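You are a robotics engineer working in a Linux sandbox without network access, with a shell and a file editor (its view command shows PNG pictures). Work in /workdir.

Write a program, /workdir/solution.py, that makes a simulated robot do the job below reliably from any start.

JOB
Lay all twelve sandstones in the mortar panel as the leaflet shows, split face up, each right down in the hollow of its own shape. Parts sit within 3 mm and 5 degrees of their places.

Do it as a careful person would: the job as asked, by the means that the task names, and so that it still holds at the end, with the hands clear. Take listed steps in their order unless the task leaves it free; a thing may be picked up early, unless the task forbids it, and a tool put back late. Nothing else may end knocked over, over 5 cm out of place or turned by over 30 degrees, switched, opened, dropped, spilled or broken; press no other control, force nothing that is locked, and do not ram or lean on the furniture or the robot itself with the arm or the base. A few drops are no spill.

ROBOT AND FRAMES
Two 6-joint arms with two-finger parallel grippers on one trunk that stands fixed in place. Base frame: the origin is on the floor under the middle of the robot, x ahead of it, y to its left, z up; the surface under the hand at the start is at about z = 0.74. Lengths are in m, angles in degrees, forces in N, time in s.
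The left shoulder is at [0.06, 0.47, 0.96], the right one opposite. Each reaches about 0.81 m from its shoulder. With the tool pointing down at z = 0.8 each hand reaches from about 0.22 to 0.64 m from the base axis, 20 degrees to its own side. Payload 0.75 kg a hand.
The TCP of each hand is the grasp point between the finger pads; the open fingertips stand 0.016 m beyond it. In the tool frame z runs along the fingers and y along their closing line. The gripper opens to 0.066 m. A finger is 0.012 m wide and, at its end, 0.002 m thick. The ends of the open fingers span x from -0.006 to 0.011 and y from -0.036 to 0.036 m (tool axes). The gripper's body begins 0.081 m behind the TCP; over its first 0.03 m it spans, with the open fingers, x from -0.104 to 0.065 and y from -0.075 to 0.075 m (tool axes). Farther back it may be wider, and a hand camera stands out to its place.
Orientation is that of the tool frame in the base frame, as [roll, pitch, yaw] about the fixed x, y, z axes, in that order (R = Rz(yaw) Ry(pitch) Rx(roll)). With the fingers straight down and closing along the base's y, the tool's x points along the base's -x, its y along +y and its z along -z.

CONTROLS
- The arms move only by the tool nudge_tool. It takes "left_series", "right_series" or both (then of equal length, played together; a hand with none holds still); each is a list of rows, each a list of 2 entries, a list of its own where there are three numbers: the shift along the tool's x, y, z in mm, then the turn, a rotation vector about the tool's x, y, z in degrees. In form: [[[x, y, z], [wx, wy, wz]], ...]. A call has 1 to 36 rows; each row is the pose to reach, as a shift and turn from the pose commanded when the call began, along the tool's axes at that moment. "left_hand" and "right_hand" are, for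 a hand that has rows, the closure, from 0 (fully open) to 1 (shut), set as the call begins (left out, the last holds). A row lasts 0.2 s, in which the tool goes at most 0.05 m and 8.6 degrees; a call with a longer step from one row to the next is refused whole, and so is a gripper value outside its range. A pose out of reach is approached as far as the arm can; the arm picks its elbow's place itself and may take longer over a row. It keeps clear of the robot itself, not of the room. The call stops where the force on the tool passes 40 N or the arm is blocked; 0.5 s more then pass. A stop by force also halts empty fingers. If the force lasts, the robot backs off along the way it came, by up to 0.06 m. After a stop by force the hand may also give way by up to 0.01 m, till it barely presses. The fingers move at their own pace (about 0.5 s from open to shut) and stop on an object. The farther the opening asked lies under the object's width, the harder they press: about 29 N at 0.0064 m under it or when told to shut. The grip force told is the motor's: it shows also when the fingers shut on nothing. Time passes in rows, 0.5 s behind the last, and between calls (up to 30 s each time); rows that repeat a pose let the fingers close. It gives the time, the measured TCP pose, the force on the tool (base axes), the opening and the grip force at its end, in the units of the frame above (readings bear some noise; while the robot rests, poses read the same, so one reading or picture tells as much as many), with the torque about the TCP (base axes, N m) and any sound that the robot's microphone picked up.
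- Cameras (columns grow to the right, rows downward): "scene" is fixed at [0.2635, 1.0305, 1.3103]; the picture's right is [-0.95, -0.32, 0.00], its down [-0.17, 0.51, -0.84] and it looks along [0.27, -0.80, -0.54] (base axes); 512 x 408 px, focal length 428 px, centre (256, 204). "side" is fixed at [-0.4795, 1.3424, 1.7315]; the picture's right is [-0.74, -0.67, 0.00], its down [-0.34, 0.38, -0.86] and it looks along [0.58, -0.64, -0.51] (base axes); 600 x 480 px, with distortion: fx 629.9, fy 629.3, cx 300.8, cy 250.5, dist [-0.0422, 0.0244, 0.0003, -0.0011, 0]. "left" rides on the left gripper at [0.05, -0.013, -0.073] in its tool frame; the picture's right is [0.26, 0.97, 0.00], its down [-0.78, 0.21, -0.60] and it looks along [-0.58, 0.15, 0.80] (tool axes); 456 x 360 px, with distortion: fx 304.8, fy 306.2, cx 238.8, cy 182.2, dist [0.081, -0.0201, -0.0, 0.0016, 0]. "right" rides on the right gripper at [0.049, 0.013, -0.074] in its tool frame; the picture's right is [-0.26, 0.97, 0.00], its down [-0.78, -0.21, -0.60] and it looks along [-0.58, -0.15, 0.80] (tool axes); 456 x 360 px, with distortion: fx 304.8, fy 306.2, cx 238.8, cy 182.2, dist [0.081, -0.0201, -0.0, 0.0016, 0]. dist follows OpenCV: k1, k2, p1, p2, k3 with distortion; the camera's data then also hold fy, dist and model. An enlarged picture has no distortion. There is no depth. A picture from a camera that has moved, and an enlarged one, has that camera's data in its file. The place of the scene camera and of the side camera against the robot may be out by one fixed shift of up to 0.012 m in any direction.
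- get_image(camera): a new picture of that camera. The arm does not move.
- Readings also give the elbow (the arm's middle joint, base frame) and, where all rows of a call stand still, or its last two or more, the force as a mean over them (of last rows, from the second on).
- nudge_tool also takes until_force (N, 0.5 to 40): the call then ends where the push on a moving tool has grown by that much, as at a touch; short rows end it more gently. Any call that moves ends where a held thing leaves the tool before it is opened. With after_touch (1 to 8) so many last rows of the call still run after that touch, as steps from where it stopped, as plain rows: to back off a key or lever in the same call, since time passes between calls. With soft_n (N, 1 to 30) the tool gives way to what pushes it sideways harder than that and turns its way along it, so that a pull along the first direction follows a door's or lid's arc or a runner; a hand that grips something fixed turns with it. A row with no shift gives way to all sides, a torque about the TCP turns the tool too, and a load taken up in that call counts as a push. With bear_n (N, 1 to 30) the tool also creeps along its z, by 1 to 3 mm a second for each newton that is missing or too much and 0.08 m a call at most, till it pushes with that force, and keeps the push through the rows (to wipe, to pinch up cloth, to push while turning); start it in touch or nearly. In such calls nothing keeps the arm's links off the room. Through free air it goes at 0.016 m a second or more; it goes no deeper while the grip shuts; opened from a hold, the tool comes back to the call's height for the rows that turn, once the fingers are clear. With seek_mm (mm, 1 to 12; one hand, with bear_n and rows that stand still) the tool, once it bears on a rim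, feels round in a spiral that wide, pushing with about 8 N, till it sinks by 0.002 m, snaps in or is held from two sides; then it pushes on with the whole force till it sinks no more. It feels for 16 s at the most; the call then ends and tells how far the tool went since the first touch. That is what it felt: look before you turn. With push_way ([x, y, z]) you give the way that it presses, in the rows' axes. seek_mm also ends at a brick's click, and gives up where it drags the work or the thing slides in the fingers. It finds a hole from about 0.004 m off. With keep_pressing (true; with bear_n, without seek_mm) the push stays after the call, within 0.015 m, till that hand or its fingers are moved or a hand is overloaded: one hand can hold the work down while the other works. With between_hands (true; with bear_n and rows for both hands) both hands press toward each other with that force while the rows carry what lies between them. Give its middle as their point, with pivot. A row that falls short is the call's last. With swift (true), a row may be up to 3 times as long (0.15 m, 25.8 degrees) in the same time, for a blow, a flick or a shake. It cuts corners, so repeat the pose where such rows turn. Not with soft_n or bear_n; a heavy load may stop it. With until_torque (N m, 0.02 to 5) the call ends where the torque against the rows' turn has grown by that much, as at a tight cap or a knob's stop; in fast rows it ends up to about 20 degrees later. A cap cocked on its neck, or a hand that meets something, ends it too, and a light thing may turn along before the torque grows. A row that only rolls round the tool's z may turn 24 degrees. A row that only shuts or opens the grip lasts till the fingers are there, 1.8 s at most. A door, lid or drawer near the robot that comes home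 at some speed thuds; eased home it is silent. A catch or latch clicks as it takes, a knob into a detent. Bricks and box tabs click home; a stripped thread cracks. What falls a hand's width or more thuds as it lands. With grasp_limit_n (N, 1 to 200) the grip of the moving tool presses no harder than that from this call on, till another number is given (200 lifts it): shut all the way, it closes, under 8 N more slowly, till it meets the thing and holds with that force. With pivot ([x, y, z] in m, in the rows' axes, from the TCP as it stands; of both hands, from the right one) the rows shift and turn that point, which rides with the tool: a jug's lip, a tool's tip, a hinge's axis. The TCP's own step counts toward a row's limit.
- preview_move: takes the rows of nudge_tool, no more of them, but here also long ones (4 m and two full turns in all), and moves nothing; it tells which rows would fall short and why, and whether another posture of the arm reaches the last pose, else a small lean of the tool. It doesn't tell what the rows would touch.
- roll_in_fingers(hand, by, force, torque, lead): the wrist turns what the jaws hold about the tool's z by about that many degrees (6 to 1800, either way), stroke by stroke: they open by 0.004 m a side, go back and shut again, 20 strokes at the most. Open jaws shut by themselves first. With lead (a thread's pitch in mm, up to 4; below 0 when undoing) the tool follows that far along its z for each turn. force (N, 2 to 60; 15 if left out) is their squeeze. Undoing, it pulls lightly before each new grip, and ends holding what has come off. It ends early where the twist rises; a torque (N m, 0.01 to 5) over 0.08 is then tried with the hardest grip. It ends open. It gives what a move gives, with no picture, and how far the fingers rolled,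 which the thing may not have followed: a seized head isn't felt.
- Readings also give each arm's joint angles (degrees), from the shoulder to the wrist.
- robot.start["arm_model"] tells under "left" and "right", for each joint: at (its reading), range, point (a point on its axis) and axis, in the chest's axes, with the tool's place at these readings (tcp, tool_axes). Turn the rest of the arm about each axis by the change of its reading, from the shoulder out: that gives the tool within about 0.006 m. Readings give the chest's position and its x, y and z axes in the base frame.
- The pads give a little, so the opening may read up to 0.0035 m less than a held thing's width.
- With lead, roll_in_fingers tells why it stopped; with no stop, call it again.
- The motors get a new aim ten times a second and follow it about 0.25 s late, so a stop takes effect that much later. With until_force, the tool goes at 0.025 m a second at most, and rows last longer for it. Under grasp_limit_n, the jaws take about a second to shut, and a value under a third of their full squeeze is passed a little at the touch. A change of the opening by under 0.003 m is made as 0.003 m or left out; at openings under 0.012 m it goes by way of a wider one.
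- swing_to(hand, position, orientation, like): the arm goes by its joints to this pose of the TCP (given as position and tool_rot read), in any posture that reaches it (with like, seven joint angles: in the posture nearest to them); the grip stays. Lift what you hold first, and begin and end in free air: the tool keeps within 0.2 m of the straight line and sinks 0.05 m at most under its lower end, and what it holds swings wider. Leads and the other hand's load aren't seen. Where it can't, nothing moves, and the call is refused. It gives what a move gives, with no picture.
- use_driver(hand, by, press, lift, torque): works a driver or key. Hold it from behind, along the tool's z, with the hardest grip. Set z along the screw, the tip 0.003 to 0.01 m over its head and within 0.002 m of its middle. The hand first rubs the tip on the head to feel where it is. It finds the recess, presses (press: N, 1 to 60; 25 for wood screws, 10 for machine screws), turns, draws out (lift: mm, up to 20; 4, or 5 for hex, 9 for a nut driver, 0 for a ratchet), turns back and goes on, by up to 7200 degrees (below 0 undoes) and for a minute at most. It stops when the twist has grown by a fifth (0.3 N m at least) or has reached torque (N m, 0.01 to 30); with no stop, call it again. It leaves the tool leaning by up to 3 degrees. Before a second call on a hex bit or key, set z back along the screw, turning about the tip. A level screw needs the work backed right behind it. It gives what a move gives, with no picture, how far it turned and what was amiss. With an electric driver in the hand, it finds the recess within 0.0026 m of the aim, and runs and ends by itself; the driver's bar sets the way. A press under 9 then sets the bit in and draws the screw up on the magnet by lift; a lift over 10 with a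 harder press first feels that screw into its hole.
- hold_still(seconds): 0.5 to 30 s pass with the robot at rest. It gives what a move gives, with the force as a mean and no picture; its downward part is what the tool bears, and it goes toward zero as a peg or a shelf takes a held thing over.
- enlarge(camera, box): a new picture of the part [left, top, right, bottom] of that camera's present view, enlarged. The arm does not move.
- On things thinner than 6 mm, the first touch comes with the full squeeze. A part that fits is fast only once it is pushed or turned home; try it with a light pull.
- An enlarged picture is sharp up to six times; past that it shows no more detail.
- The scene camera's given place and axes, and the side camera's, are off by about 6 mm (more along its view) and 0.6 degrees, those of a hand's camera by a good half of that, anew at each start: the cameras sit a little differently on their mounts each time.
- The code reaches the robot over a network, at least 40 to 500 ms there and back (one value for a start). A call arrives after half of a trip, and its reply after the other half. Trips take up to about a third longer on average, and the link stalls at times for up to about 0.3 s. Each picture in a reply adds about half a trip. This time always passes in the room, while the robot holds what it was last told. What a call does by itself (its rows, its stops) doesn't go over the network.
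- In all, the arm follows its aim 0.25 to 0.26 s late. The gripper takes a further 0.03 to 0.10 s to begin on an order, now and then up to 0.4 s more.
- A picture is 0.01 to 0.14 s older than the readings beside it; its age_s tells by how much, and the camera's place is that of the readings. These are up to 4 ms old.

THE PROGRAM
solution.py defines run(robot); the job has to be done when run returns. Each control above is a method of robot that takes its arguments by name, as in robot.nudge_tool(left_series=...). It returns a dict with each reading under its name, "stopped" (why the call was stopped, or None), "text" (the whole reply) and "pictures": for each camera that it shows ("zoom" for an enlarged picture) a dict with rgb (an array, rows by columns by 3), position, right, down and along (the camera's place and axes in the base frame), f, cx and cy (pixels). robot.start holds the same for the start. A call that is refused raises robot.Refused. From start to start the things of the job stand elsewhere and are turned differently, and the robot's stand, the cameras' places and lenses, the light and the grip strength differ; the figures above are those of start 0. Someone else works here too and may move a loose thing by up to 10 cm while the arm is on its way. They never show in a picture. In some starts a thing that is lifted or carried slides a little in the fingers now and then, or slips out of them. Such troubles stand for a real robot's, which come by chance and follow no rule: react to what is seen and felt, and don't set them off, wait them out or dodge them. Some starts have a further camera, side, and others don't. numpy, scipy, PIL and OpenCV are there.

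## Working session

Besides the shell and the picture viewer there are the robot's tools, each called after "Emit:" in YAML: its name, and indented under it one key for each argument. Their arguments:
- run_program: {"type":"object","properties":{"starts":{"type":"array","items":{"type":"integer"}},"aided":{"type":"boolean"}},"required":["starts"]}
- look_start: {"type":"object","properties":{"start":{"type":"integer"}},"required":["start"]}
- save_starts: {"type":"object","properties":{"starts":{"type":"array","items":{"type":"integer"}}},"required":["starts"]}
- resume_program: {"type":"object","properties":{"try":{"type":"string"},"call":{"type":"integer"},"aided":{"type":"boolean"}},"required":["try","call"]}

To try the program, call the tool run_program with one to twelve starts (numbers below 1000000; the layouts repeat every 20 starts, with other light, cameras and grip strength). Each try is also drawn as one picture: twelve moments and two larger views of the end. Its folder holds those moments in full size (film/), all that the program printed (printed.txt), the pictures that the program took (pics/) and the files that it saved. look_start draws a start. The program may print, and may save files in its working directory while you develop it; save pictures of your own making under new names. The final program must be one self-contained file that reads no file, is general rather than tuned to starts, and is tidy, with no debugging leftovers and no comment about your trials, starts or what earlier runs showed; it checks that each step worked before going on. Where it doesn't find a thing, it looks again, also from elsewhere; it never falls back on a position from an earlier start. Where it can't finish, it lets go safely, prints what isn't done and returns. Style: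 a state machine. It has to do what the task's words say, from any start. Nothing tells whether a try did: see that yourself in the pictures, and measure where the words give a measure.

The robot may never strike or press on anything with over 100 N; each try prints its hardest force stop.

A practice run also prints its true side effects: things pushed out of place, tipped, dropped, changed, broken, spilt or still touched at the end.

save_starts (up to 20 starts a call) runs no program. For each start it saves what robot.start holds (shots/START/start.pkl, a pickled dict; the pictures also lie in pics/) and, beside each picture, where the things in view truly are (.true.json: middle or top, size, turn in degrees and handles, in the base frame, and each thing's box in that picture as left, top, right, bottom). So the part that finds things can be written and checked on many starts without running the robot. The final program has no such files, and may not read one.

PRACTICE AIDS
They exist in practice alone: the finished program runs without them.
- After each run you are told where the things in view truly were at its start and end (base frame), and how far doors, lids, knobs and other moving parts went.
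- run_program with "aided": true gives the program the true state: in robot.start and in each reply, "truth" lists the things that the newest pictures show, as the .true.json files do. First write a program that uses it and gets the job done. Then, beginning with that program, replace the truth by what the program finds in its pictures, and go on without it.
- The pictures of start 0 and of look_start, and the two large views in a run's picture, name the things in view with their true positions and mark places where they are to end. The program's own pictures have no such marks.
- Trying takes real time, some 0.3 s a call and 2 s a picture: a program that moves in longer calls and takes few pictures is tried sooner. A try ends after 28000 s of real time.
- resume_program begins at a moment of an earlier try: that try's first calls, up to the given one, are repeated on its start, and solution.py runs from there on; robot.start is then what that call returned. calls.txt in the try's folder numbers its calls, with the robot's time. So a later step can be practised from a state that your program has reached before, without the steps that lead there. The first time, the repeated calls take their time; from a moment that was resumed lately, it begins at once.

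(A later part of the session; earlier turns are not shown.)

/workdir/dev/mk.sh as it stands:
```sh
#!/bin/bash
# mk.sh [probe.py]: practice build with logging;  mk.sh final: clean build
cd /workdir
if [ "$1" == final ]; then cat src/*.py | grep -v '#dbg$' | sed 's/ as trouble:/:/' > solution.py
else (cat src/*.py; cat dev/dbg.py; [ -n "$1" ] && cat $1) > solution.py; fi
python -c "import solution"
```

```bash
cd /workdir; python - <<'E'
import glob,re,numpy as np
N=lambda s:np.array([float(x) for x in re.findall(r'-?\d+\.?\d*',s)])
for f in sorted(glob.glob('/workdir/runs/02[1-5]*/notes.txt')+glob.glob('/workdir/runs/01[5-9]*/notes.txt')):
    z=[N(l)[5] for l in open(f) if l.startswith('   in [')]
    b=[x for x in z if x>4.5]
    if b: print(f.split('/')[-2],len(z),b)
E
dev/mk.sh final; awk 'length>120' solution.py; grep -n -i -E "dbg|shot|snapshot" solution.py; md5sum solution.py; cp solution.py /tmp/final_b.py; cp -r src /tmp/src_v7
```

```text
015_start19 17 [np.float64(9.9), np.float64(9.6), np.float64(9.4), np.float64(9.2), np.float64(9.4)]
017_start22 14 [np.float64(9.0), np.float64(9.7)]
021_start24 14 [np.float64(5.6), np.float64(8.6)]
021_start27 16 [np.float64(9.5), np.float64(8.5), np.float64(9.5), np.float64(5.4)]
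021_start48 16 [np.float64(6.7), np.float64(7.3), np.float64(7.6), np.float64(7.9)]
022_start44 13 [np.float64(5.3)]
022_start52 13 [np.float64(10.6)]
022_start68 13 [np.float64(9.6)]
025_start45 13 [np.float64(10.5)]
025_start55 13 [np.float64(8.8)]
025_start88 14 [np.float64(4.8), np.float64(8.7)]
2b4d1bfc57b68c22acc323386b618986  solution.py
```

```bash
cd /workdir; md5sum solution.py /tmp/final_b.py; wc solution.py; ls; cat dev/judge.py; cat /tmp/j025.txt | head -3
```

```text
2b4d1bfc57b68c22acc323386b618986  solution.py
2b4d1bfc57b68c22acc323386b618986  /tmp/final_b.py
  2091  12677 103841 solution.py
__pycache__
dev
notes.txt
pics
runs
shots
solution.py
src
start0
view
import sys; sys.path.insert(0,'/workdir/dev')
from lib import *
# lines "name: px py pyaw | x y z yaw; ..." (mm) -> error against the nearest seat
ALL=[]
def judge(line):
    name,line=line.split(':'); p,rest=line.split('|'); p=nums(p); P=flat(p[0]/1e3,p[1]/1e3,RIB_Z,p[2]); N=np.array([nums(it) for it in rest.split(';')])
    mids=np.array([s.seat[:2,3]+(s.outline.min(0)+s.outline.max(0))/2 for s in STONES]); out=[]
    for n in N:
        q=apply(inv(P),n[:3]/1e3); k=int(np.argmin(norm(q[:2]-mids,axis=1)))
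        out.append((k,*((q[:2]-mids[k])*1000),(q[2]+HOLLOW_DEPTH-(STONES[k].height-SPLIT_RISE)/2)*1000,wrap(n[3]-p[2])))
    o=np.array(sorted(out)); ALL.append(o); d=norm(o[:,1:3],axis=1)
    print(name,'order ok' if [x[0] for x in out]==[8,9,10,11,4,5,6,7,0,1,2,3] else 'ORDER %s'%[x[0] for x in out],'max xy %.1f (stone %d) z %.1f yaw %.0f'%(d.max(),d.argmax(),abs(o[:,3]).max(),abs(o[:,4]).max()),d.round(1))
for l in sys.stdin:
    if '|' in l: judge(l)
print('mean by stone\n',np.mean(ALL,0).T[1:3].round(1),'\nstd',np.std(ALL,0).T[1:3].round(1))
88: 475 80 -177 | 579 141 765 -177; 503 137 765 -177; 428 132 766 -176; 350 128 765 -176; 599 83 765 -178; 516 78 766 -176; 430 74 765 -177; 358 70 765 -177; 596 27 766 -177; 518 24 765 -177; 433 19 765 -177; 353 13 766 -177
54: 480 143 -90 | 427 252 765 -90; 426 173 765 -91; 426 100 766 -91; 424 21 765 -91; 485 268 765 -89; 485 184 766 -90; 484 96 765 -90; 483 27 765 -90; 539 259 766 -90; 539 183 765 -91; 539 96 765 -91; 539 16 766 -91
55: 484 151 -93 | 434 263 765 -93; 432 183 765 -93; 428 109 766 -93; 424 31 765 -93; 495 275 765 -93; 491 192 766 -93; 487 104 765 -93; 483 34 765 -93; 550 266 766 -93; 545 190 765 -93; 541 102 765 -93; 536 21 766 -93
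```

Emit:
run_program:
  starts: [51,62,63,64,65,66,69,70,71,72,73,75]

```text
start 51: the program ran to its end; ended at 1448 s after 616 calls; force stops 0; side effects: none; picture: runs/030_start51/film.png
truly, at the start (base frame, m): mortar panel middle [0.475, 0.21, 0.753], turned -5.0 degrees; orange sandstone middle [0.413, -0.19, 0.764], turned -177.0 degrees; cream sandstone middle [0.536, 0.57, 0.764], turned 86.0 degrees; brown sandstone middle [0.651, -0.264, 0.765], turned 128.0 degrees; yellow sandstone middle [0.654, 0.587, 0.764], turned -109.0 degrees; beige sandstone middle [0.51, -0.266, 0.764], turned -165.0 degrees; red sandstone middle [0.517, -0.091, 0.765], turned -90.0 degrees; yellow sandstone middle [0.408, 0.56, 0.764], turned -168.0 degrees; cream sandstone middle [0.622, 0.471, 0.764], turned 159.0 degrees; brown sandstone middle [0.628, -0.075, 0.765], turned 28.0 degrees; yellow sandstone middle [0.374, 0.472, 0.761], turned -16.0 degrees; beige sandstone middle [0.486, 0.418, 0.764], turned -144.0 degrees; orange sandstone middle [0.425, -0.096, 0.765], turned -92.0 degrees; second stone board middle [0.52, -0.153, 0.746], turned -87.0 degrees; teal t-shirt middle [0.445, -0.448, 0.762], its own corners (two of the hem, then the upper outer ends) [[0.468, -0.499, 0.743], [0.439, -0.444, 0.742], [0.507, -0.416, 0.741], [0.33, -0.492, 0.741]], the middle of its top edge [0.41, -0.403, 0.742], 22% lying open
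truly, at the end (base frame, m): mortar panel middle [0.475, 0.21, 0.753], turned -5.0 degrees; orange sandstone middle [0.361, 0.167, 0.765], turned -5.0 degrees; cream sandstone middle [0.44, 0.158, 0.765], turned -6.0 degrees; brown sandstone middle [0.513, 0.153, 0.766], turned -5.0 degrees; yellow sandstone middle [0.592, 0.144, 0.765], turned -6.0 degrees; beige sandstone middle [0.352, 0.227, 0.765], turned -5.0 degrees; red sandstone middle [0.435, 0.219, 0.766], turned -5.0 degrees; yellow sandstone middle [0.521, 0.21, 0.765], turned -5.0 degrees; cream sandstone middle [0.59, 0.203, 0.765], turned -5.0 degrees; brown sandstone middle [0.362, 0.28, 0.766], turned -6.0 degrees; yellow sandstone middle [0.44, 0.273, 0.765], turned -4.0 degrees; beige sandstone middle [0.525, 0.264, 0.765], turned -5.0 degrees; orange sandstone middle [0.606, 0.257, 0.766], turned -5.0 degrees; teal t-shirt middle [0.445, -0.448, 0.762], its own corners (two of the hem, then the upper outer ends) [[0.468, -0.499, 0.743], [0.439, -0.444, 0.742], [0.507, -0.416, 0.741], [0.33, -0.492, 0.741]], the middle of its top edge [0.41, -0.403, 0.742], 22% lying open; first stone board middle [0.535, 0.507, 0.746], turned -91.0 degrees; second stone board middle [0.52, -0.153, 0.746], turned -87.0 degrees
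The beige stone (row 1, place 3) has slipped out of the fingers; looking for it.
The cream stone (row 2, place 4) has slipped out of the fingers; looking for it.
All twelve stones are laid.

start 62: the program ran to its end; ended at 1393 s after 599 calls; force stops 0; side effects: none; picture: runs/030_start62/film.png
truly, at the start (base frame, m): mortar panel middle [0.5, 0.18, 0.753], turned -90.0 degrees; orange sandstone middle [0.392, -0.276, 0.764], turned -149.0 degrees; cream sandstone middle [0.52, 0.637, 0.764], turned 167.0 degrees; brown sandstone middle [0.616, -0.181, 0.765], turned 9.0 degrees; yellow sandstone middle [0.624, 0.597, 0.764], turned -95.0 degrees; beige sandstone middle [0.506, -0.247, 0.764], turned -171.0 degrees; red sandstone middle [0.511, -0.075, 0.765], turned -101.0 degrees; yellow sandstone middle [0.34, 0.572, 0.752], turned 137.0 degrees; cream sandstone middle [0.624, 0.472, 0.764], turned 85.0 degrees; brown sandstone middle [0.605, -0.086, 0.765], turned 60.0 degrees; yellow sandstone middle [0.355, 0.476, 0.758], turned 23.0 degrees; beige sandstone middle [0.532, 0.472, 0.764], turned 92.0 degrees; orange sandstone middle [0.417, -0.132, 0.765], turned 177.0 degrees; second stone board middle [0.53, -0.155, 0.746], turned -90.0 degrees; teal t-shirt middle [0.445, -0.448, 0.762], its own corners (two of the hem, then the upper outer ends) [[0.468, -0.499, 0.743], [0.439, -0.444, 0.742], [0.507, -0.416, 0.741], [0.33, -0.492, 0.741]], the middle of its top edge [0.41, -0.403, 0.742], 22% lying open
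truly, at the end (base frame, m): mortar panel middle [0.5, 0.18, 0.753], turned -90.0 degrees; orange sandstone middle [0.447, 0.288, 0.765], turned -90.0 degrees; cream sandstone middle [0.446, 0.208, 0.765], turned -90.0 degrees; brown sandstone middle [0.447, 0.136, 0.766], turned -90.0 degrees; yellow sandstone middle [0.445, 0.058, 0.765], turned -89.0 degrees; beige sandstone middle [0.505, 0.305, 0.765], turned -90.0 degrees; red sandstone middle [0.504, 0.22, 0.766], turned -90.0 degrees; yellow sandstone middle [0.506, 0.134, 0.765], turned -90.0 degrees; cream sandstone middle [0.506, 0.064, 0.765], turned -90.0 degrees; brown sandstone middle [0.559, 0.298, 0.766], turned -90.0 degrees; yellow sandstone middle [0.559, 0.222, 0.765], turned -91.0 degrees; beige sandstone middle [0.558, 0.135, 0.765], turned -90.0 degrees; orange sandstone middle [0.56, 0.052, 0.766], turned -90.0 degrees; teal t-shirt middle [0.445, -0.448, 0.762], its own corners (two of the hem, then the upper outer ends) [[0.468, -0.499, 0.743], [0.439, -0.444, 0.742], [0.507, -0.416, 0.741], [0.33, -0.492, 0.741]], the middle of its top edge [0.41, -0.403, 0.742], 22% lying open; first stone board middle [0.532, 0.534, 0.746], turned -90.0 degrees
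All twelve stones are laid.

start 63: the program ran to its end; ended at 1442 s after 602 calls; force stops 0; side effects: none; picture: runs/030_start63/film.png
truly, at the start (base frame, m): mortar panel middle [0.486, 0.139, 0.753], turned 17.0 degrees; orange sandstone middle [0.416, -0.201, 0.764], turned -2.0 degrees; cream sandstone middle [0.507, 0.518, 0.764], turned 6.0 degrees; brown sandstone middle [0.66, -0.247, 0.764], turned -4.0 degrees; yellow sandstone middle [0.632, 0.606, 0.764], turned -112.0 degrees; beige sandstone middle [0.549, -0.242, 0.764], turned -16.0 degrees; red sandstone middle [0.52, -0.105, 0.765], turned -96.0 degrees; yellow sandstone middle [0.381, 0.545, 0.76], turned 153.0 degrees; cream sandstone middle [0.626, 0.496, 0.764], turned -179.0 degrees; brown sandstone middle [0.652, -0.101, 0.765], turned -24.0 degrees; yellow sandstone middle [0.342, 0.422, 0.752], turned -72.0 degrees; beige sandstone middle [0.517, 0.425, 0.764], turned -170.0 degrees; orange sandstone middle [0.435, -0.091, 0.765], turned -12.0 degrees; second stone board middle [0.517, -0.167, 0.746], turned -93.0 degrees; teal t-shirt middle [0.445, -0.448, 0.762], its own corners (two of the hem, then the upper outer ends) [[0.468, -0.499, 0.743], [0.439, -0.444, 0.742], [0.507, -0.416, 0.741], [0.33, -0.492, 0.741]], the middle of its top edge [0.41, -0.403, 0.742], 22% lying open; sandstone leaflet middle [0.813, 0.181, 0.873], turned -92.0 degrees
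truly, at the end (base frame, m): mortar panel middle [0.486, 0.139, 0.753], turned 17.0 degrees; orange sandstone middle [0.398, 0.058, 0.765], turned 17.0 degrees; cream sandstone middle [0.472, 0.078, 0.765], turned 16.0 degrees; brown sandstone middle [0.544, 0.101, 0.766], turned 17.0 degrees; yellow sandstone middle [0.618, 0.123, 0.765], turned 16.0 degrees; beige sandstone middle [0.365, 0.109, 0.765], turned 16.0 degrees; red sandstone middle [0.446, 0.132, 0.766], turned 17.0 degrees; yellow sandstone middle [0.53, 0.157, 0.765], turned 17.0 degrees; cream sandstone middle [0.597, 0.178, 0.765], turned 16.0 degrees; brown sandstone middle [0.356, 0.164, 0.766], turned 17.0 degrees; yellow sandstone middle [0.431, 0.184, 0.765], turned 17.0 degrees; beige sandstone middle [0.512, 0.21, 0.765], turned 16.0 degrees; orange sandstone middle [0.59, 0.233, 0.766], turned 16.0 degrees; teal t-shirt middle [0.445, -0.448, 0.762], its own corners (two of the hem, then the upper outer ends) [[0.468, -0.499, 0.743], [0.439, -0.444, 0.742], [0.507, -0.416, 0.741], [0.33, -0.492, 0.741]], the middle of its top edge [0.41, -0.403, 0.742], 22% lying open; first stone board middle [0.537, 0.511, 0.746], turned -87.0 degrees; second stone board middle [0.517, -0.167, 0.746], turned -93.0 degrees
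The brown stone (row 1, place 1) has slipped out of the fingers; looking for it.
All twelve stones are laid.

start 64: the program ran to its end; ended at 1554 s after 630 calls; force stops 0; side effects: none; picture: runs/030_start64/film.png
truly, at the start (base frame, m): mortar panel middle [0.5, 0.115, 0.753], turned 173.0 degrees; orange sandstone middle [0.439, -0.249, 0.764], turned 18.0 degrees; cream sandstone middle [0.502, 0.595, 0.764], turned -153.0 degrees; brown sandstone middle [0.642, -0.253, 0.765], turned 74.0 degrees; yellow sandstone middle [0.664, 0.567, 0.762], turned 69.0 degrees; beige sandstone middle [0.53, -0.217, 0.764], turned 94.0 degrees; red sandstone middle [0.526, -0.107, 0.765], turned 72.0 degrees; yellow sandstone middle [0.357, 0.576, 0.761], turned -64.0 degrees; cream sandstone middle [0.587, 0.484, 0.764], turned 177.0 degrees; brown sandstone middle [0.669, -0.126, 0.765], turned 2.0 degrees; yellow sandstone middle [0.42, 0.467, 0.764], turned -13.0 degrees; beige sandstone middle [0.564, 0.414, 0.764], turned 171.0 degrees; orange sandstone middle [0.417, -0.082, 0.765], turned -119.0 degrees; second stone board middle [0.53, -0.155, 0.746], turned -90.0 degrees
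truly, at the end (base frame, m): mortar panel middle [0.5, 0.115, 0.753], turned 173.0 degrees; orange sandstone middle [0.612, 0.156, 0.765], turned 173.0 degrees; cream sandstone middle [0.535, 0.166, 0.765], turned 172.0 degrees; brown sandstone middle [0.461, 0.174, 0.766], turned 173.0 degrees; yellow sandstone middle [0.384, 0.182, 0.765], turned 173.0 degrees; beige sandstone middle [0.624, 0.095, 0.765], turned 174.0 degrees; red sandstone middle [0.538, 0.106, 0.766], turned 173.0 degrees; yellow sandstone middle [0.453, 0.115, 0.765], turned 173.0 degrees; cream sandstone middle [0.384, 0.123, 0.765], turned 173.0 degrees; brown sandstone middle [0.611, 0.042, 0.766], turned 173.0 degrees; yellow sandstone middle [0.535, 0.052, 0.765], turned 174.0 degrees; beige sandstone middle [0.449, 0.062, 0.765], turned 173.0 degrees; orange sandstone middle [0.367, 0.07, 0.766], turned 173.0 degrees; teal t-shirt middle [0.445, -0.448, 0.762], its own corners (two of the hem, then the upper outer ends) [[0.468, -0.499, 0.743], [0.439, -0.444, 0.742], [0.507, -0.416, 0.741], [0.33, -0.492, 0.741]], the middle of its top edge [0.41, -0.403, 0.742], 22% lying open; first stone board middle [0.51, 0.506, 0.746], turned -93.0 degrees
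All twelve stones are laid.

start 65: the program ran to its end; ended at 1355 s after 580 calls; force stops 0; side effects: none; picture: runs/030_start65/film.png
truly, at the start (base frame, m): mortar panel middle [0.48, 0.217, 0.753], turned 174.0 degrees; orange sandstone middle [0.418, -0.209, 0.764], turned 51.0 degrees; cream sandstone middle [0.52, 0.573, 0.764], turned 90.0 degrees; brown sandstone middle [0.651, -0.157, 0.765], turned -179.0 degrees; yellow sandstone middle [0.634, 0.552, 0.764], turned 78.0 degrees; beige sandstone middle [0.533, -0.23, 0.764], turned -76.0 degrees; red sandstone middle [0.555, -0.071, 0.765], turned -90.0 degrees; yellow sandstone middle [0.415, 0.522, 0.764], turned -26.0 degrees; cream sandstone middle [0.596, 0.394, 0.764], turned -22.0 degrees; brown sandstone middle [0.63, -0.073, 0.765], turned -83.0 degrees; yellow sandstone middle [0.362, 0.422, 0.759], turned 42.0 degrees; beige sandstone middle [0.475, 0.43, 0.764], turned 1.0 degrees; orange sandstone middle [0.447, -0.083, 0.765], turned -92.0 degrees; second stone board middle [0.542, -0.14, 0.746], turned -87.0 degrees; teal t-shirt middle [0.445, -0.448, 0.762], its own corners (two of the hem, then the upper outer ends) [[0.468, -0.499, 0.743], [0.439, -0.444, 0.742], [0.507, -0.416, 0.741], [0.33, -0.492, 0.741]], the middle of its top edge [0.41, -0.403, 0.742], 22% lying open; first stone board middle [0.523, 0.51, 0.746], turned -87.0 degrees
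truly, at the end (base frame, m): mortar panel middle [0.48, 0.217, 0.753], turned 174.0 degrees; orange sandstone middle [0.592, 0.26, 0.765], turned 174.0 degrees; cream sandstone middle [0.514, 0.268, 0.765], turned 174.0 degrees; brown sandstone middle [0.441, 0.275, 0.766], turned 174.0 degrees; yellow sandstone middle [0.363, 0.283, 0.765], turned 174.0 degrees; beige sandstone middle [0.604, 0.201, 0.765], turned 174.0 degrees; red sandstone middle [0.519, 0.209, 0.766], turned 174.0 degrees; yellow sandstone middle [0.434, 0.217, 0.765], turned 175.0 degrees; cream sandstone middle [0.363, 0.223, 0.765], turned 175.0 degrees; brown sandstone middle [0.591, 0.147, 0.766], turned 174.0 degrees; yellow sandstone middle [0.516, 0.155, 0.765], turned 174.0 degrees; beige sandstone middle [0.429, 0.162, 0.765], turned 175.0 degrees; orange sandstone middle [0.349, 0.171, 0.766], turned 174.0 degrees; teal t-shirt middle [0.445, -0.448, 0.762], its own corners (two of the hem, then the upper outer ends) [[0.468, -0.499, 0.743], [0.439, -0.444, 0.742], [0.507, -0.416, 0.741], [0.33, -0.492, 0.741]], the middle of its top edge [0.41, -0.403, 0.742], 22% lying open; first stone board middle [0.523, 0.51, 0.746], turned -87.0 degrees
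All twelve stones are laid.

start 66: the program ran to its end; ended at 1431 s after 583 calls; force stops 0; side effects: none; picture: runs/030_start66/film.png
truly, at the start (base frame, m): mortar panel middle [0.5, 0.13, 0.753], turned -90.0 degrees; orange sandstone middle [0.412, -0.256, 0.764], turned -150.0 degrees; cream sandstone middle [0.519, 0.521, 0.764], turned 91.0 degrees; brown sandstone middle [0.642, -0.254, 0.765], turned 118.0 degrees; yellow sandstone middle [0.622, 0.528, 0.764], turned -95.0 degrees; beige sandstone middle [0.533, -0.341, 0.763], turned -50.0 degrees; red sandstone middle [0.551, -0.113, 0.765], turned 6.0 degrees; yellow sandstone middle [0.393, 0.569, 0.764], turned 144.0 degrees; cream sandstone middle [0.645, 0.347, 0.764], turned 79.0 degrees; brown sandstone middle [0.681, -0.155, 0.763], turned -177.0 degrees; yellow sandstone middle [0.448, 0.462, 0.764], turned -90.0 degrees; beige sandstone middle [0.53, 0.403, 0.764], turned 92.0 degrees; orange sandstone middle [0.438, -0.143, 0.765], turned -95.0 degrees; second stone board middle [0.53, -0.205, 0.746], turned -90.0 degrees; teal t-shirt middle [0.445, -0.498, 0.762], its own corners (two of the hem, then the upper outer ends) [[0.468, -0.549, 0.743], [0.439, -0.494, 0.742], [0.507, -0.466, 0.741], [0.33, -0.542, 0.741]], the middle of its top edge [0.41, -0.453, 0.742], 22% lying open
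truly, at the end (base frame, m): mortar panel middle [0.482, 0.141, 0.753], turned -90.0 degrees; orange sandstone middle [0.426, 0.249, 0.765], turned -90.0 degrees; cream sandstone middle [0.428, 0.17, 0.765], turned -90.0 degrees; brown sandstone middle [0.428, 0.095, 0.766], turned -90.0 degrees; yellow sandstone middle [0.427, 0.019, 0.765], turned -90.0 degrees; beige sandstone middle [0.486, 0.265, 0.765], turned -90.0 degrees; red sandstone middle [0.487, 0.182, 0.766], turned -90.0 degrees; yellow sandstone middle [0.487, 0.095, 0.765], turned -90.0 degrees; cream sandstone middle [0.485, 0.025, 0.765], turned -90.0 degrees; brown sandstone middle [0.54, 0.259, 0.766], turned -90.0 degrees; yellow sandstone middle [0.539, 0.181, 0.765], turned -90.0 degrees; beige sandstone middle [0.539, 0.096, 0.765], turned -90.0 degrees; orange sandstone middle [0.54, 0.015, 0.766], turned -90.0 degrees; teal t-shirt middle [0.445, -0.498, 0.762], its own corners (two of the hem, then the upper outer ends) [[0.468, -0.549, 0.743], [0.439, -0.494, 0.742], [0.507, -0.466, 0.741], [0.33, -0.542, 0.741]], the middle of its top edge [0.41, -0.453, 0.742], 22% lying open; first stone board middle [0.53, 0.465, 0.746], turned -90.0 degrees; second stone board middle [0.53, -0.205, 0.746], turned -90.0 degrees
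All twelve stones are laid.

start 69: the program ran to its end; ended at 1453 s after 594 calls; force stops 0; side effects: none; picture: runs/030_start69/film.png
truly, at the start (base frame, m): mortar panel middle [0.5, 0.18, 0.753], turned -90.0 degrees; orange sandstone middle [0.47, -0.265, 0.764], turned 165.0 degrees; cream sandstone middle [0.461, 0.593, 0.764], turned -178.0 degrees; brown sandstone middle [0.656, -0.181, 0.765], turned 72.0 degrees; yellow sandstone middle [0.558, 0.595, 0.764], turned 156.0 degrees; beige sandstone middle [0.56, -0.268, 0.764], turned -86.0 degrees; red sandstone middle [0.517, -0.096, 0.765], turned -87.0 degrees; yellow sandstone middle [0.357, 0.599, 0.752], turned -79.0 degrees; cream sandstone middle [0.622, 0.453, 0.764], turned 85.0 degrees; brown sandstone middle [0.627, -0.078, 0.765], turned 40.0 degrees; yellow sandstone middle [0.424, 0.425, 0.764], turned -7.0 degrees; beige sandstone middle [0.528, 0.477, 0.764], turned 85.0 degrees; orange sandstone middle [0.426, -0.105, 0.765], turned -89.0 degrees; teal t-shirt middle [0.445, -0.448, 0.762], its own corners (two of the hem, then the upper outer ends) [[0.468, -0.499, 0.743], [0.439, -0.444, 0.742], [0.507, -0.416, 0.741], [0.33, -0.492, 0.741]], the middle of its top edge [0.41, -0.403, 0.742], 22% lying open
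truly, at the end (base frame, m): mortar panel middle [0.5, 0.18, 0.753], turned -90.0 degrees; orange sandstone middle [0.444, 0.289, 0.765], turned -90.0 degrees; cream sandstone middle [0.446, 0.209, 0.765], turned -90.0 degrees; brown sandstone middle [0.446, 0.134, 0.766], turned -90.0 degrees; yellow sandstone middle [0.445, 0.057, 0.765], turned -90.0 degrees; beige sandstone middle [0.504, 0.303, 0.765], turned -90.0 degrees; red sandstone middle [0.504, 0.221, 0.766], turned -90.0 degrees; yellow sandstone middle [0.504, 0.132, 0.765], turned -90.0 degrees; cream sandstone middle [0.505, 0.063, 0.765], turned -90.0 degrees; brown sandstone middle [0.559, 0.297, 0.766], turned -90.0 degrees; yellow sandstone middle [0.558, 0.22, 0.765], turned -90.0 degrees; beige sandstone middle [0.559, 0.133, 0.765], turned -90.0 degrees; orange sandstone middle [0.558, 0.055, 0.766], turned -90.0 degrees; teal t-shirt middle [0.445, -0.448, 0.762], its own corners (two of the hem, then the upper outer ends) [[0.468, -0.499, 0.743], [0.439, -0.444, 0.742], [0.507, -0.416, 0.741], [0.33, -0.492, 0.741]], the middle of its top edge [0.41, -0.403, 0.742], 22% lying open; first stone board middle [0.53, 0.515, 0.746], turned -90.0 degrees; second stone board middle [0.523, -0.158, 0.746], turned -84.0 degrees
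The red stone (row 2, place 2) has slipped out of the fingers; looking for it.
The brown stone (row 3, place 3) has slipped out of the fingers; looking for it.
All twelve stones are laid.

start 70: the program ran to its end; ended at 1805 s after 670 calls; force stops 0; side effects: none; picture: runs/030_start70/film.png
truly, at the start (base frame, m): mortar panel middle [0.491, 0.19, 0.753], turned -5.0 degrees; orange sandstone middle [0.414, -0.274, 0.764], turned 65.0 degrees; cream sandstone middle [0.489, 0.559, 0.764], turned 115.0 degrees; brown sandstone middle [0.622, -0.217, 0.765], turned -88.0 degrees; yellow sandstone middle [0.624, 0.497, 0.764], turned -170.0 degrees; beige sandstone middle [0.55, -0.255, 0.764], turned -86.0 degrees; red sandstone middle [0.508, -0.084, 0.765], turned -90.0 degrees; yellow sandstone middle [0.357, 0.525, 0.76], turned 32.0 degrees; cream sandstone middle [0.651, 0.364, 0.76], turned -166.0 degrees; brown sandstone middle [0.611, -0.089, 0.765], turned -29.0 degrees; yellow sandstone middle [0.395, 0.434, 0.764], turned -112.0 degrees; beige sandstone middle [0.51, 0.404, 0.764], turned -97.0 degrees; orange sandstone middle [0.427, -0.135, 0.765], turned 87.0 degrees; second stone board middle [0.53, -0.155, 0.746], turned -90.0 degrees
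truly, at the end (base frame, m): mortar panel middle [0.491, 0.19, 0.753], turned -5.0 degrees; orange sandstone middle [0.377, 0.146, 0.765], turned -5.0 degrees; cream sandstone middle [0.458, 0.139, 0.765], turned -5.0 degrees; brown sandstone middle [0.532, 0.132, 0.766], turned -5.0 degrees; yellow sandstone middle [0.609, 0.125, 0.765], turned -5.0 degrees; beige sandstone middle [0.368, 0.206, 0.765], turned -5.0 degrees; red sandstone middle [0.451, 0.197, 0.766], turned -5.0 degrees; yellow sandstone middle [0.538, 0.191, 0.765], turned -5.0 degrees; cream sandstone middle [0.607, 0.184, 0.765], turned -6.0 degrees; brown sandstone middle [0.378, 0.259, 0.766], turned -5.0 degrees; yellow sandstone middle [0.454, 0.252, 0.765], turned -5.0 degrees; beige sandstone middle [0.542, 0.244, 0.765], turned -5.0 degrees; orange sandstone middle [0.623, 0.236, 0.766], turned -5.0 degrees; teal t-shirt middle [0.445, -0.448, 0.762], its own corners (two of the hem, then the upper outer ends) [[0.468, -0.499, 0.743], [0.439, -0.444, 0.742], [0.507, -0.416, 0.741], [0.33, -0.492, 0.741]], the middle of its top edge [0.41, -0.403, 0.742], 22% lying open; first stone board middle [0.517, 0.497, 0.746], turned -86.0 degrees
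All twelve stones are laid.

start 71: the program ran to its end; ended at 1319 s after 559 calls; force stops 0; side effects: none; picture: runs/030_start71/film.png
truly, at the start (base frame, m): mortar panel middle [0.475, 0.21, 0.753], turned -5.0 degrees; orange sandstone middle [0.413, -0.19, 0.764], turned -177.0 degrees; cream sandstone middle [0.536, 0.57, 0.764], turned 86.0 degrees; brown sandstone middle [0.651, -0.264, 0.765], turned 128.0 degrees; yellow sandstone middle [0.654, 0.587, 0.764], turned -109.0 degrees; beige sandstone middle [0.51, -0.266, 0.764], turned -165.0 degrees; red sandstone middle [0.517, -0.091, 0.765], turned -90.0 degrees; yellow sandstone middle [0.408, 0.56, 0.764], turned -168.0 degrees; cream sandstone middle [0.622, 0.471, 0.764], turned 159.0 degrees; brown sandstone middle [0.628, -0.075, 0.765], turned 28.0 degrees; yellow sandstone middle [0.374, 0.472, 0.761], turned -16.0 degrees; beige sandstone middle [0.486, 0.418, 0.764], turned -144.0 degrees; orange sandstone middle [0.425, -0.096, 0.765], turned -92.0 degrees; second stone board middle [0.52, -0.153, 0.746], turned -87.0 degrees; teal t-shirt middle [0.445, -0.448, 0.762], its own corners (two of the hem, then the upper outer ends) [[0.468, -0.499, 0.743], [0.439, -0.444, 0.742], [0.507, -0.416, 0.741], [0.33, -0.492, 0.741]], the middle of its top edge [0.41, -0.403, 0.742], 22% lying open
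truly, at the end (base frame, m): mortar panel middle [0.475, 0.21, 0.753], turned -5.0 degrees; orange sandstone middle [0.363, 0.166, 0.765], turned -5.0 degrees; cream sandstone middle [0.441, 0.159, 0.765], turned -6.0 degrees; brown sandstone middle [0.513, 0.153, 0.766], turned -5.0 degrees; yellow sandstone middle [0.592, 0.145, 0.765], turned -5.0 degrees; beige sandstone middle [0.351, 0.227, 0.765], turned -5.0 degrees; red sandstone middle [0.435, 0.218, 0.766], turned -5.0 degrees; yellow sandstone middle [0.521, 0.212, 0.765], turned -5.0 degrees; cream sandstone middle [0.591, 0.205, 0.765], turned -5.0 degrees; brown sandstone middle [0.362, 0.281, 0.766], turned -5.0 degrees; yellow sandstone middle [0.44, 0.273, 0.765], turned -5.0 degrees; beige sandstone middle [0.525, 0.266, 0.765], turned -5.0 degrees; orange sandstone middle [0.607, 0.257, 0.766], turned -5.0 degrees; teal t-shirt middle [0.445, -0.448, 0.762], its own corners (two of the hem, then the upper outer ends) [[0.468, -0.499, 0.743], [0.439, -0.444, 0.742], [0.507, -0.416, 0.741], [0.33, -0.492, 0.741]], the middle of its top edge [0.41, -0.403, 0.742], 22% lying open; first stone board middle [0.535, 0.507, 0.746], turned -91.0 degrees; second stone board middle [0.52, -0.153, 0.746], turned -87.0 degrees
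All twelve stones are laid.

start 72: the program ran to its end; ended at 1690 s after 654 calls; force stops 0; side effects: none; picture: runs/030_start72/film.png
truly, at the start (base frame, m): mortar panel middle [0.455, 0.135, 0.753], turned -159.0 degrees; orange sandstone middle [0.409, -0.295, 0.764], turned 30.0 degrees; cream sandstone middle [0.53, 0.508, 0.764], turned 87.0 degrees; brown sandstone middle [0.624, -0.31, 0.765], turned -172.0 degrees; yellow sandstone middle [0.665, 0.524, 0.764], turned 115.0 degrees; beige sandstone middle [0.523, -0.248, 0.764], turned 84.0 degrees; red sandstone middle [0.536, -0.146, 0.765], turned -91.0 degrees; yellow sandstone middle [0.374, 0.543, 0.761], turned -123.0 degrees; cream sandstone middle [0.633, 0.402, 0.764], turned -57.0 degrees; brown sandstone middle [0.644, -0.112, 0.765], turned -8.0 degrees; yellow sandstone middle [0.377, 0.382, 0.761], turned -177.0 degrees; beige sandstone middle [0.499, 0.371, 0.764], turned 176.0 degrees; orange sandstone middle [0.407, -0.141, 0.765], turned 56.0 degrees; second stone board middle [0.538, -0.209, 0.746], turned -88.0 degrees; teal t-shirt middle [0.445, -0.498, 0.762], its own corners (two of the hem, then the upper outer ends) [[0.468, -0.549, 0.743], [0.439, -0.494, 0.742], [0.507, -0.466, 0.741], [0.33, -0.542, 0.741]], the middle of its top edge [0.41, -0.453, 0.742], 22% lying open
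truly, at the end (base frame, m): mortar panel middle [0.455, 0.135, 0.753], turned -159.0 degrees; orange sandstone middle [0.537, 0.225, 0.765], turned -159.0 degrees; cream sandstone middle [0.462, 0.196, 0.765], turned -159.0 degrees; brown sandstone middle [0.394, 0.169, 0.766], turned -158.0 degrees; yellow sandstone middle [0.322, 0.141, 0.765], turned -159.0 degrees; beige sandstone middle [0.574, 0.176, 0.765], turned -159.0 degrees; red sandstone middle [0.493, 0.145, 0.766], turned -159.0 degrees; yellow sandstone middle [0.414, 0.115, 0.765], turned -159.0 degrees; cream sandstone middle [0.349, 0.088, 0.765], turned -159.0 degrees; brown sandstone middle [0.587, 0.123, 0.766], turned -159.0 degrees; yellow sandstone middle [0.513, 0.095, 0.765], turned -159.0 degrees; beige sandstone middle [0.434, 0.064, 0.765], turned -159.0 degrees; orange sandstone middle [0.358, 0.033, 0.766], turned -159.0 degrees; teal t-shirt middle [0.445, -0.498, 0.762], its own corners (two of the hem, then the upper outer ends) [[0.468, -0.549, 0.743], [0.439, -0.494, 0.742], [0.507, -0.466, 0.741], [0.33, -0.542, 0.741]], the middle of its top edge [0.41, -0.453, 0.742], 22% lying open; first stone board middle [0.53, 0.446, 0.746], turned -90.0 degrees; second stone board middle [0.538, -0.209, 0.746], turned -88.0 degrees
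The brown stone (row 1, place 1) has slipped out of the fingers; looking for it.
The brown stone (row 1, place 1) has slipped out of the fingers; looking for it.
The cream stone (row 3, place 2) has slipped out of the fingers; looking for it.
All twelve stones are laid.

start 73: the program ran to its end; ended at 2726 s after 1093 calls; force stops 3, the hardest at 48 N; side effects: none; picture: runs/030_start73/film.png
truly, at the start (base frame, m): mortar panel middle [0.474, 0.217, 0.753], turned -20.0 degrees; orange sandstone middle [0.384, -0.201, 0.763], turned 115.0 degrees; cream sandstone middle [0.53, 0.578, 0.764], turned 87.0 degrees; brown sandstone middle [0.646, -0.261, 0.765], turned 76.0 degrees; yellow sandstone middle [0.673, 0.603, 0.764], turned 157.0 degrees; beige sandstone middle [0.535, -0.241, 0.764], turned 177.0 degrees; red sandstone middle [0.526, -0.084, 0.765], turned -90.0 degrees; yellow sandstone middle [0.365, 0.587, 0.759], turned 9.0 degrees; cream sandstone middle [0.6, 0.434, 0.764], turned -118.0 degrees; brown sandstone middle [0.618, -0.078, 0.765], turned -83.0 degrees; yellow sandstone middle [0.361, 0.486, 0.752], turned 87.0 degrees; beige sandstone middle [0.485, 0.447, 0.764], turned 169.0 degrees; orange sandstone middle [0.397, -0.096, 0.765], turned 73.0 degrees; second stone board middle [0.53, -0.146, 0.746], turned -87.0 degrees; teal t-shirt middle [0.445, -0.448, 0.762], its own corners (two of the hem, then the upper outer ends) [[0.469, -0.498, 0.743], [0.439, -0.444, 0.742], [0.507, -0.415, 0.741], [0.33, -0.492, 0.741]], the middle of its top edge [0.41, -0.402, 0.742], 22% lying open
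truly, at the end (base frame, m): mortar panel middle [0.371, 0.304, 0.757], turned -15.0 degrees; orange sandstone middle [0.252, 0.277, 0.766], turned -15.0 degrees; cream sandstone middle [0.329, 0.259, 0.767], turned -15.0 degrees; brown sandstone middle [0.399, 0.24, 0.767], turned -15.0 degrees; yellow sandstone middle [0.476, 0.22, 0.766], turned -14.0 degrees; beige sandstone middle [0.25, 0.339, 0.77], turned -15.0 degrees; red sandstone middle [0.333, 0.318, 0.771], turned -14.0 degrees; yellow sandstone middle [0.417, 0.295, 0.769], turned -15.0 degrees; cream sandstone middle [0.485, 0.277, 0.77], turned -15.0 degrees; brown sandstone middle [0.272, 0.389, 0.773], turned -14.0 degrees; yellow sandstone middle [0.347, 0.369, 0.772], turned -15.0 degrees; beige sandstone middle [0.429, 0.347, 0.773], turned -15.0 degrees; orange sandstone middle [0.506, 0.327, 0.773], turned -15.0 degrees; teal t-shirt middle [0.445, -0.448, 0.762], its own corners (two of the hem, then the upper outer ends) [[0.469, -0.498, 0.743], [0.439, -0.444, 0.742], [0.507, -0.415, 0.741], [0.33, -0.492, 0.741]], the middle of its top edge [0.41, -0.402, 0.742], 22% lying open; first stone board middle [0.53, 0.515, 0.746], turned -90.0 degrees
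The beige stone (row 2, place 1) has slipped out of the fingers; looking for it.
The red stone (row 2, place 2) has slipped out of the fingers; looking for it.
The yellow stone (row 2, place 3) has slipped out of the fingers; looking for it.
All twelve stones are laid.

start 75: the program ran to its end; ended at 1472 s after 561 calls; force stops 0; side effects: none; picture: runs/030_start75/film.png
truly, at the start (base frame, m): mortar panel middle [0.501, 0.139, 0.753], turned -93.0 degrees; orange sandstone middle [0.382, -0.235, 0.763], turned 18.0 degrees; cream sandstone middle [0.496, 0.578, 0.764], turned -58.0 degrees; brown sandstone middle [0.613, -0.229, 0.765], turned 11.0 degrees; yellow sandstone middle [0.623, 0.537, 0.764], turned 71.0 degrees; beige sandstone middle [0.568, -0.316, 0.764], turned -4.0 degrees; red sandstone middle [0.534, -0.13, 0.765], turned -95.0 degrees; yellow sandstone middle [0.408, 0.481, 0.764], turned -140.0 degrees; cream sandstone middle [0.628, 0.438, 0.764], turned -164.0 degrees; brown sandstone middle [0.626, -0.133, 0.765], turned -88.0 degrees; yellow sandstone middle [0.344, 0.383, 0.758], turned -72.0 degrees; beige sandstone middle [0.515, 0.41, 0.764], turned 92.0 degrees; orange sandstone middle [0.442, -0.127, 0.765], turned -97.0 degrees; second stone board middle [0.532, -0.192, 0.746], turned -92.0 degrees
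truly, at the end (base frame, m): mortar panel middle [0.484, 0.151, 0.753], turned -93.0 degrees; orange sandstone middle [0.436, 0.262, 0.765], turned -94.0 degrees; cream sandstone middle [0.432, 0.183, 0.765], turned -93.0 degrees; brown sandstone middle [0.428, 0.109, 0.766], turned -93.0 degrees; yellow sandstone middle [0.423, 0.032, 0.765], turned -93.0 degrees; beige sandstone middle [0.496, 0.276, 0.765], turned -93.0 degrees; red sandstone middle [0.491, 0.192, 0.766], turned -93.0 degrees; yellow sandstone middle [0.487, 0.105, 0.765], turned -92.0 degrees; cream sandstone middle [0.483, 0.035, 0.765], turned -93.0 degrees; brown sandstone middle [0.549, 0.266, 0.766], turned -93.0 degrees; yellow sandstone middle [0.546, 0.19, 0.765], turned -93.0 degrees; beige sandstone middle [0.54, 0.101, 0.765], turned -93.0 degrees; orange sandstone middle [0.536, 0.02, 0.766], turned -93.0 degrees; teal t-shirt middle [0.445, -0.498, 0.762], its own corners (two of the hem, then the upper outer ends) [[0.468, -0.549, 0.743], [0.439, -0.494, 0.742], [0.507, -0.466, 0.741], [0.33, -0.542, 0.741]], the middle of its top edge [0.41, -0.453, 0.742], 22% lying open; first stone board middle [0.515, 0.472, 0.746], turned -90.0 degrees; second stone board middle [0.532, -0.192, 0.746], turned -92.0 degrees
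All twelve stones are laid.
```

```bash
cd /workdir; cat > /tmp/j030.txt <<'E'
51: 475 210 -5 | 361 167 765 -5; 440 158 765 -6; 513 153 766 -5; 592 144 765 -6; 352 227 765 -5; 435 219 766 -5; 521 210 765 -5; 590 203 765 -5; 362 280 766 -6; 440 273 765 -4; 525 264 765 -5; 606 257 766 -5
62: 500 180 -90 | 447 288 765 -90; 446 208 765 -90; 447 136 766 -90; 445 58 765 -89; 505 305 765 -90; 504 220 766 -90; 506 134 765 -90; 506 64 765 -90; 559 298 766 -90; 559 222 765 -91; 558 135 765 -90; 560 52 766 -90
63: 486 139 17 | 398 58 765 17; 472 78 765 16; 544 101 766 17; 618 123 765 16; 365 109 765 16; 446 132 766 17; 530 157 765 17; 597 178 765 16; 356 164 766 17; 431 184 765 17; 512 210 765 16; 590 233 766 16
64: 500 115 173 | 612 156 765 173; 535 166 765 172; 461 174 766 173; 384 182 765 173; 624 95 765 174; 538 106 766 173; 453 115 765 173; 384 123 765 173; 611 42 766 173; 535 52 765 174; 449 62 765 173; 367 70 766 173
65: 480 217 174 | 592 260 765 174; 514 268 765 174; 441 275 766 174; 363 283 765 174; 604 201 765 174; 519 209 766 174; 434 217 765 175; 363 223 765 175; 591 147 766 174; 516 155 765 174; 429 162 765 175; 349 171 766 174
66: 482 141 -90 | 426 249 765 -90; 428 170 765 -90; 428 95 766 -90; 427 19 765 -90; 486 265 765 -90; 487 182 766 -90; 487 95 765 -90; 485 25 765 -90; 540 259 766 -90; 539 181 765 -90; 539 96 765 -90; 540 15 766 -90
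69: 500 180 -90 | 444 289 765 -90; 446 209 765 -90; 446 134 766 -90; 445 57 765 -90; 504 303 765 -90; 504 221 766 -90; 504 132 765 -90; 505 63 765 -90; 559 297 766 -90; 558 220 765 -90; 559 133 765 -90; 558 55 766 -90
70: 491 190 -5 | 377 146 765 -5; 458 139 765 -5; 532 132 766 -5; 609 125 765 -5; 368 206 765 -5; 451 197 766 -5; 538 191 765 -5; 607 184 765 -6; 378 259 766 -5; 454 252 765 -5; 542 244 765 -5; 623 236 766 -5
71: 475 210 -5 | 363 166 765 -5; 441 159 765 -6; 513 153 766 -5; 592 145 765 -5; 351 227 765 -5; 435 218 766 -5; 521 212 765 -5; 591 205 765 -5; 362 281 766 -5; 440 273 765 -5; 525 266 765 -5; 607 257 766 -5
72: 455 135 -159 | 537 225 765 -159; 462 196 765 -159; 394 169 766 -158; 322 141 765 -159; 574 176 765 -159; 493 145 766 -159; 414 115 765 -159; 349 88 765 -159; 587 123 766 -159; 513 95 765 -159; 434 64 765 -159; 358 33 766 -159
73: 371 304 -15 | 252 277 766 -15; 329 259 767 -15; 399 240 767 -15; 476 220 766 -14; 250 339 770 -15; 333 318 771 -14; 417 295 769 -15; 485 277 770 -15; 272 389 773 -14; 347 369 772 -15; 429 347 773 -15; 506 327 773 -15
75: 484 151 -93 | 436 262 765 -94; 432 183 765 -93; 428 109 766 -93; 423 32 765 -93; 496 276 765 -93; 491 192 766 -93; 487 105 765 -93; 483 35 765 -93; 549 266 766 -93; 546 190 765 -93; 540 101 765 -93; 536 20 766 -93
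E
python dev/judge.py < /tmp/j030.txt; ls runs/030_start73; ls runs/030_start73/pics | wc -l; cat runs/030_start73/printed.txt; grep -n -i "stop" runs/030_start73/calls.txt | head -20; head -5 runs/030_start73/calls.txt
```

```text
51 order ok max xy 2.5 (stone 10) z 0.5 yaw 1 [1.5 0.9 1.2 1.  1.8 1.5 0.9 2.2 2.5 1.  2.5 1.1]
62 order ok max xy 1.9 (stone 10) z 0.5 yaw 1 [0.5 1.  1.3 1.4 0.6 0.7 1.6 1.7 1.5 1.5 1.9 0.8]
63 order ok max xy 3.0 (stone 0) z 0.5 yaw 1 [3.  1.5 1.3 0.5 2.2 1.  0.8 0.8 2.8 1.8 1.4 1.2]
64 order ok max xy 2.3 (stone 11) z 0.5 yaw 1 [1.6 1.6 1.7 1.9 0.9 0.7 1.2 1.8 1.9 1.  1.  2.3]
65 order ok max xy 1.8 (stone 7) z 0.5 yaw 1 [1.  1.7 1.4 1.6 1.6 0.6 0.9 1.8 1.2 1.  0.9 1.3]
66 order ok max xy 2.2 (stone 1) z 0.5 yaw 0 [1.1 2.2 2.2 1.4 0.8 1.6 0.8 1.7 1.5 0.6 1.  0.8]
69 order ok max xy 2.3 (stone 3) z 0.5 yaw 0 [0.5 1.4 1.1 2.3 1.7 1.6 1.5 0.5 1.8 0.6 1.  0.6]
70 order ok max xy 1.8 (stone 8) z 0.5 yaw 1 [1.1 1.4 0.8 1.7 1.  1.4 0.6 0.8 1.8 1.3 0.8 0.6]
71 order ok max xy 2.5 (stone 10) z 0.5 yaw 1 [2.3 0.9 1.5 0.8 1.7 1.1 1.8 1.  1.  0.7 2.5 0.4]
72 order ok max xy 1.7 (stone 7) z 0.5 yaw 1 [1.5 1.5 0.9 1.5 1.2 0.4 1.2 1.7 0.8 1.  1.  1.4]
73 order ok max xy 3.2 (stone 3) z 7.5 yaw 1 [2.5 2.6 2.7 3.2 2.4 1.2 1.3 1.1 2.4 0.5 1.5 0.8]
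75 order ok max xy 1.9 (stone 5) z 0.5 yaw 1 [0.7 1.5 1.2 1.1 1.2 1.9 1.2 1.1 0.8 0.9 0.8 0.6]
mean by stone
 [[-0.6  0.  -0.5 -0.5 -0.1 -0.8 -0.2 -0.5 -0.1  0.3 -0.5 -0.1]
 [ 0.  -0.5 -0.4 -0.2  0.3 -0.1  0.3  0.3  0.3  0.3  0.8  0.2]] 
std [[0.7 1.1 0.8 1.1 0.9 0.7 0.7 0.7 1.  0.9 1.1 0.6]
 [1.3 1.  1.1 1.2 1.2 0.6 0.9 1.1 1.4 0.4 0.4 0.9]]
calls.txt
film
film.png
pics
printed.txt
solution.py
530
The beige stone (row 2, place 1) has slipped out of the fingers; looking for it.
The red stone (row 2, place 2) has slipped out of the fingers; looking for it.
The yellow stone (row 2, place 3) has slipped out of the fingers; looking for it.
All twelve stones are laid.
1 2.1 s swing_to
2 3.9 s swing_to
3 7.8 s nudge_tool
4 8.1 s enlarge
5 12.7 s nudge_tool
```

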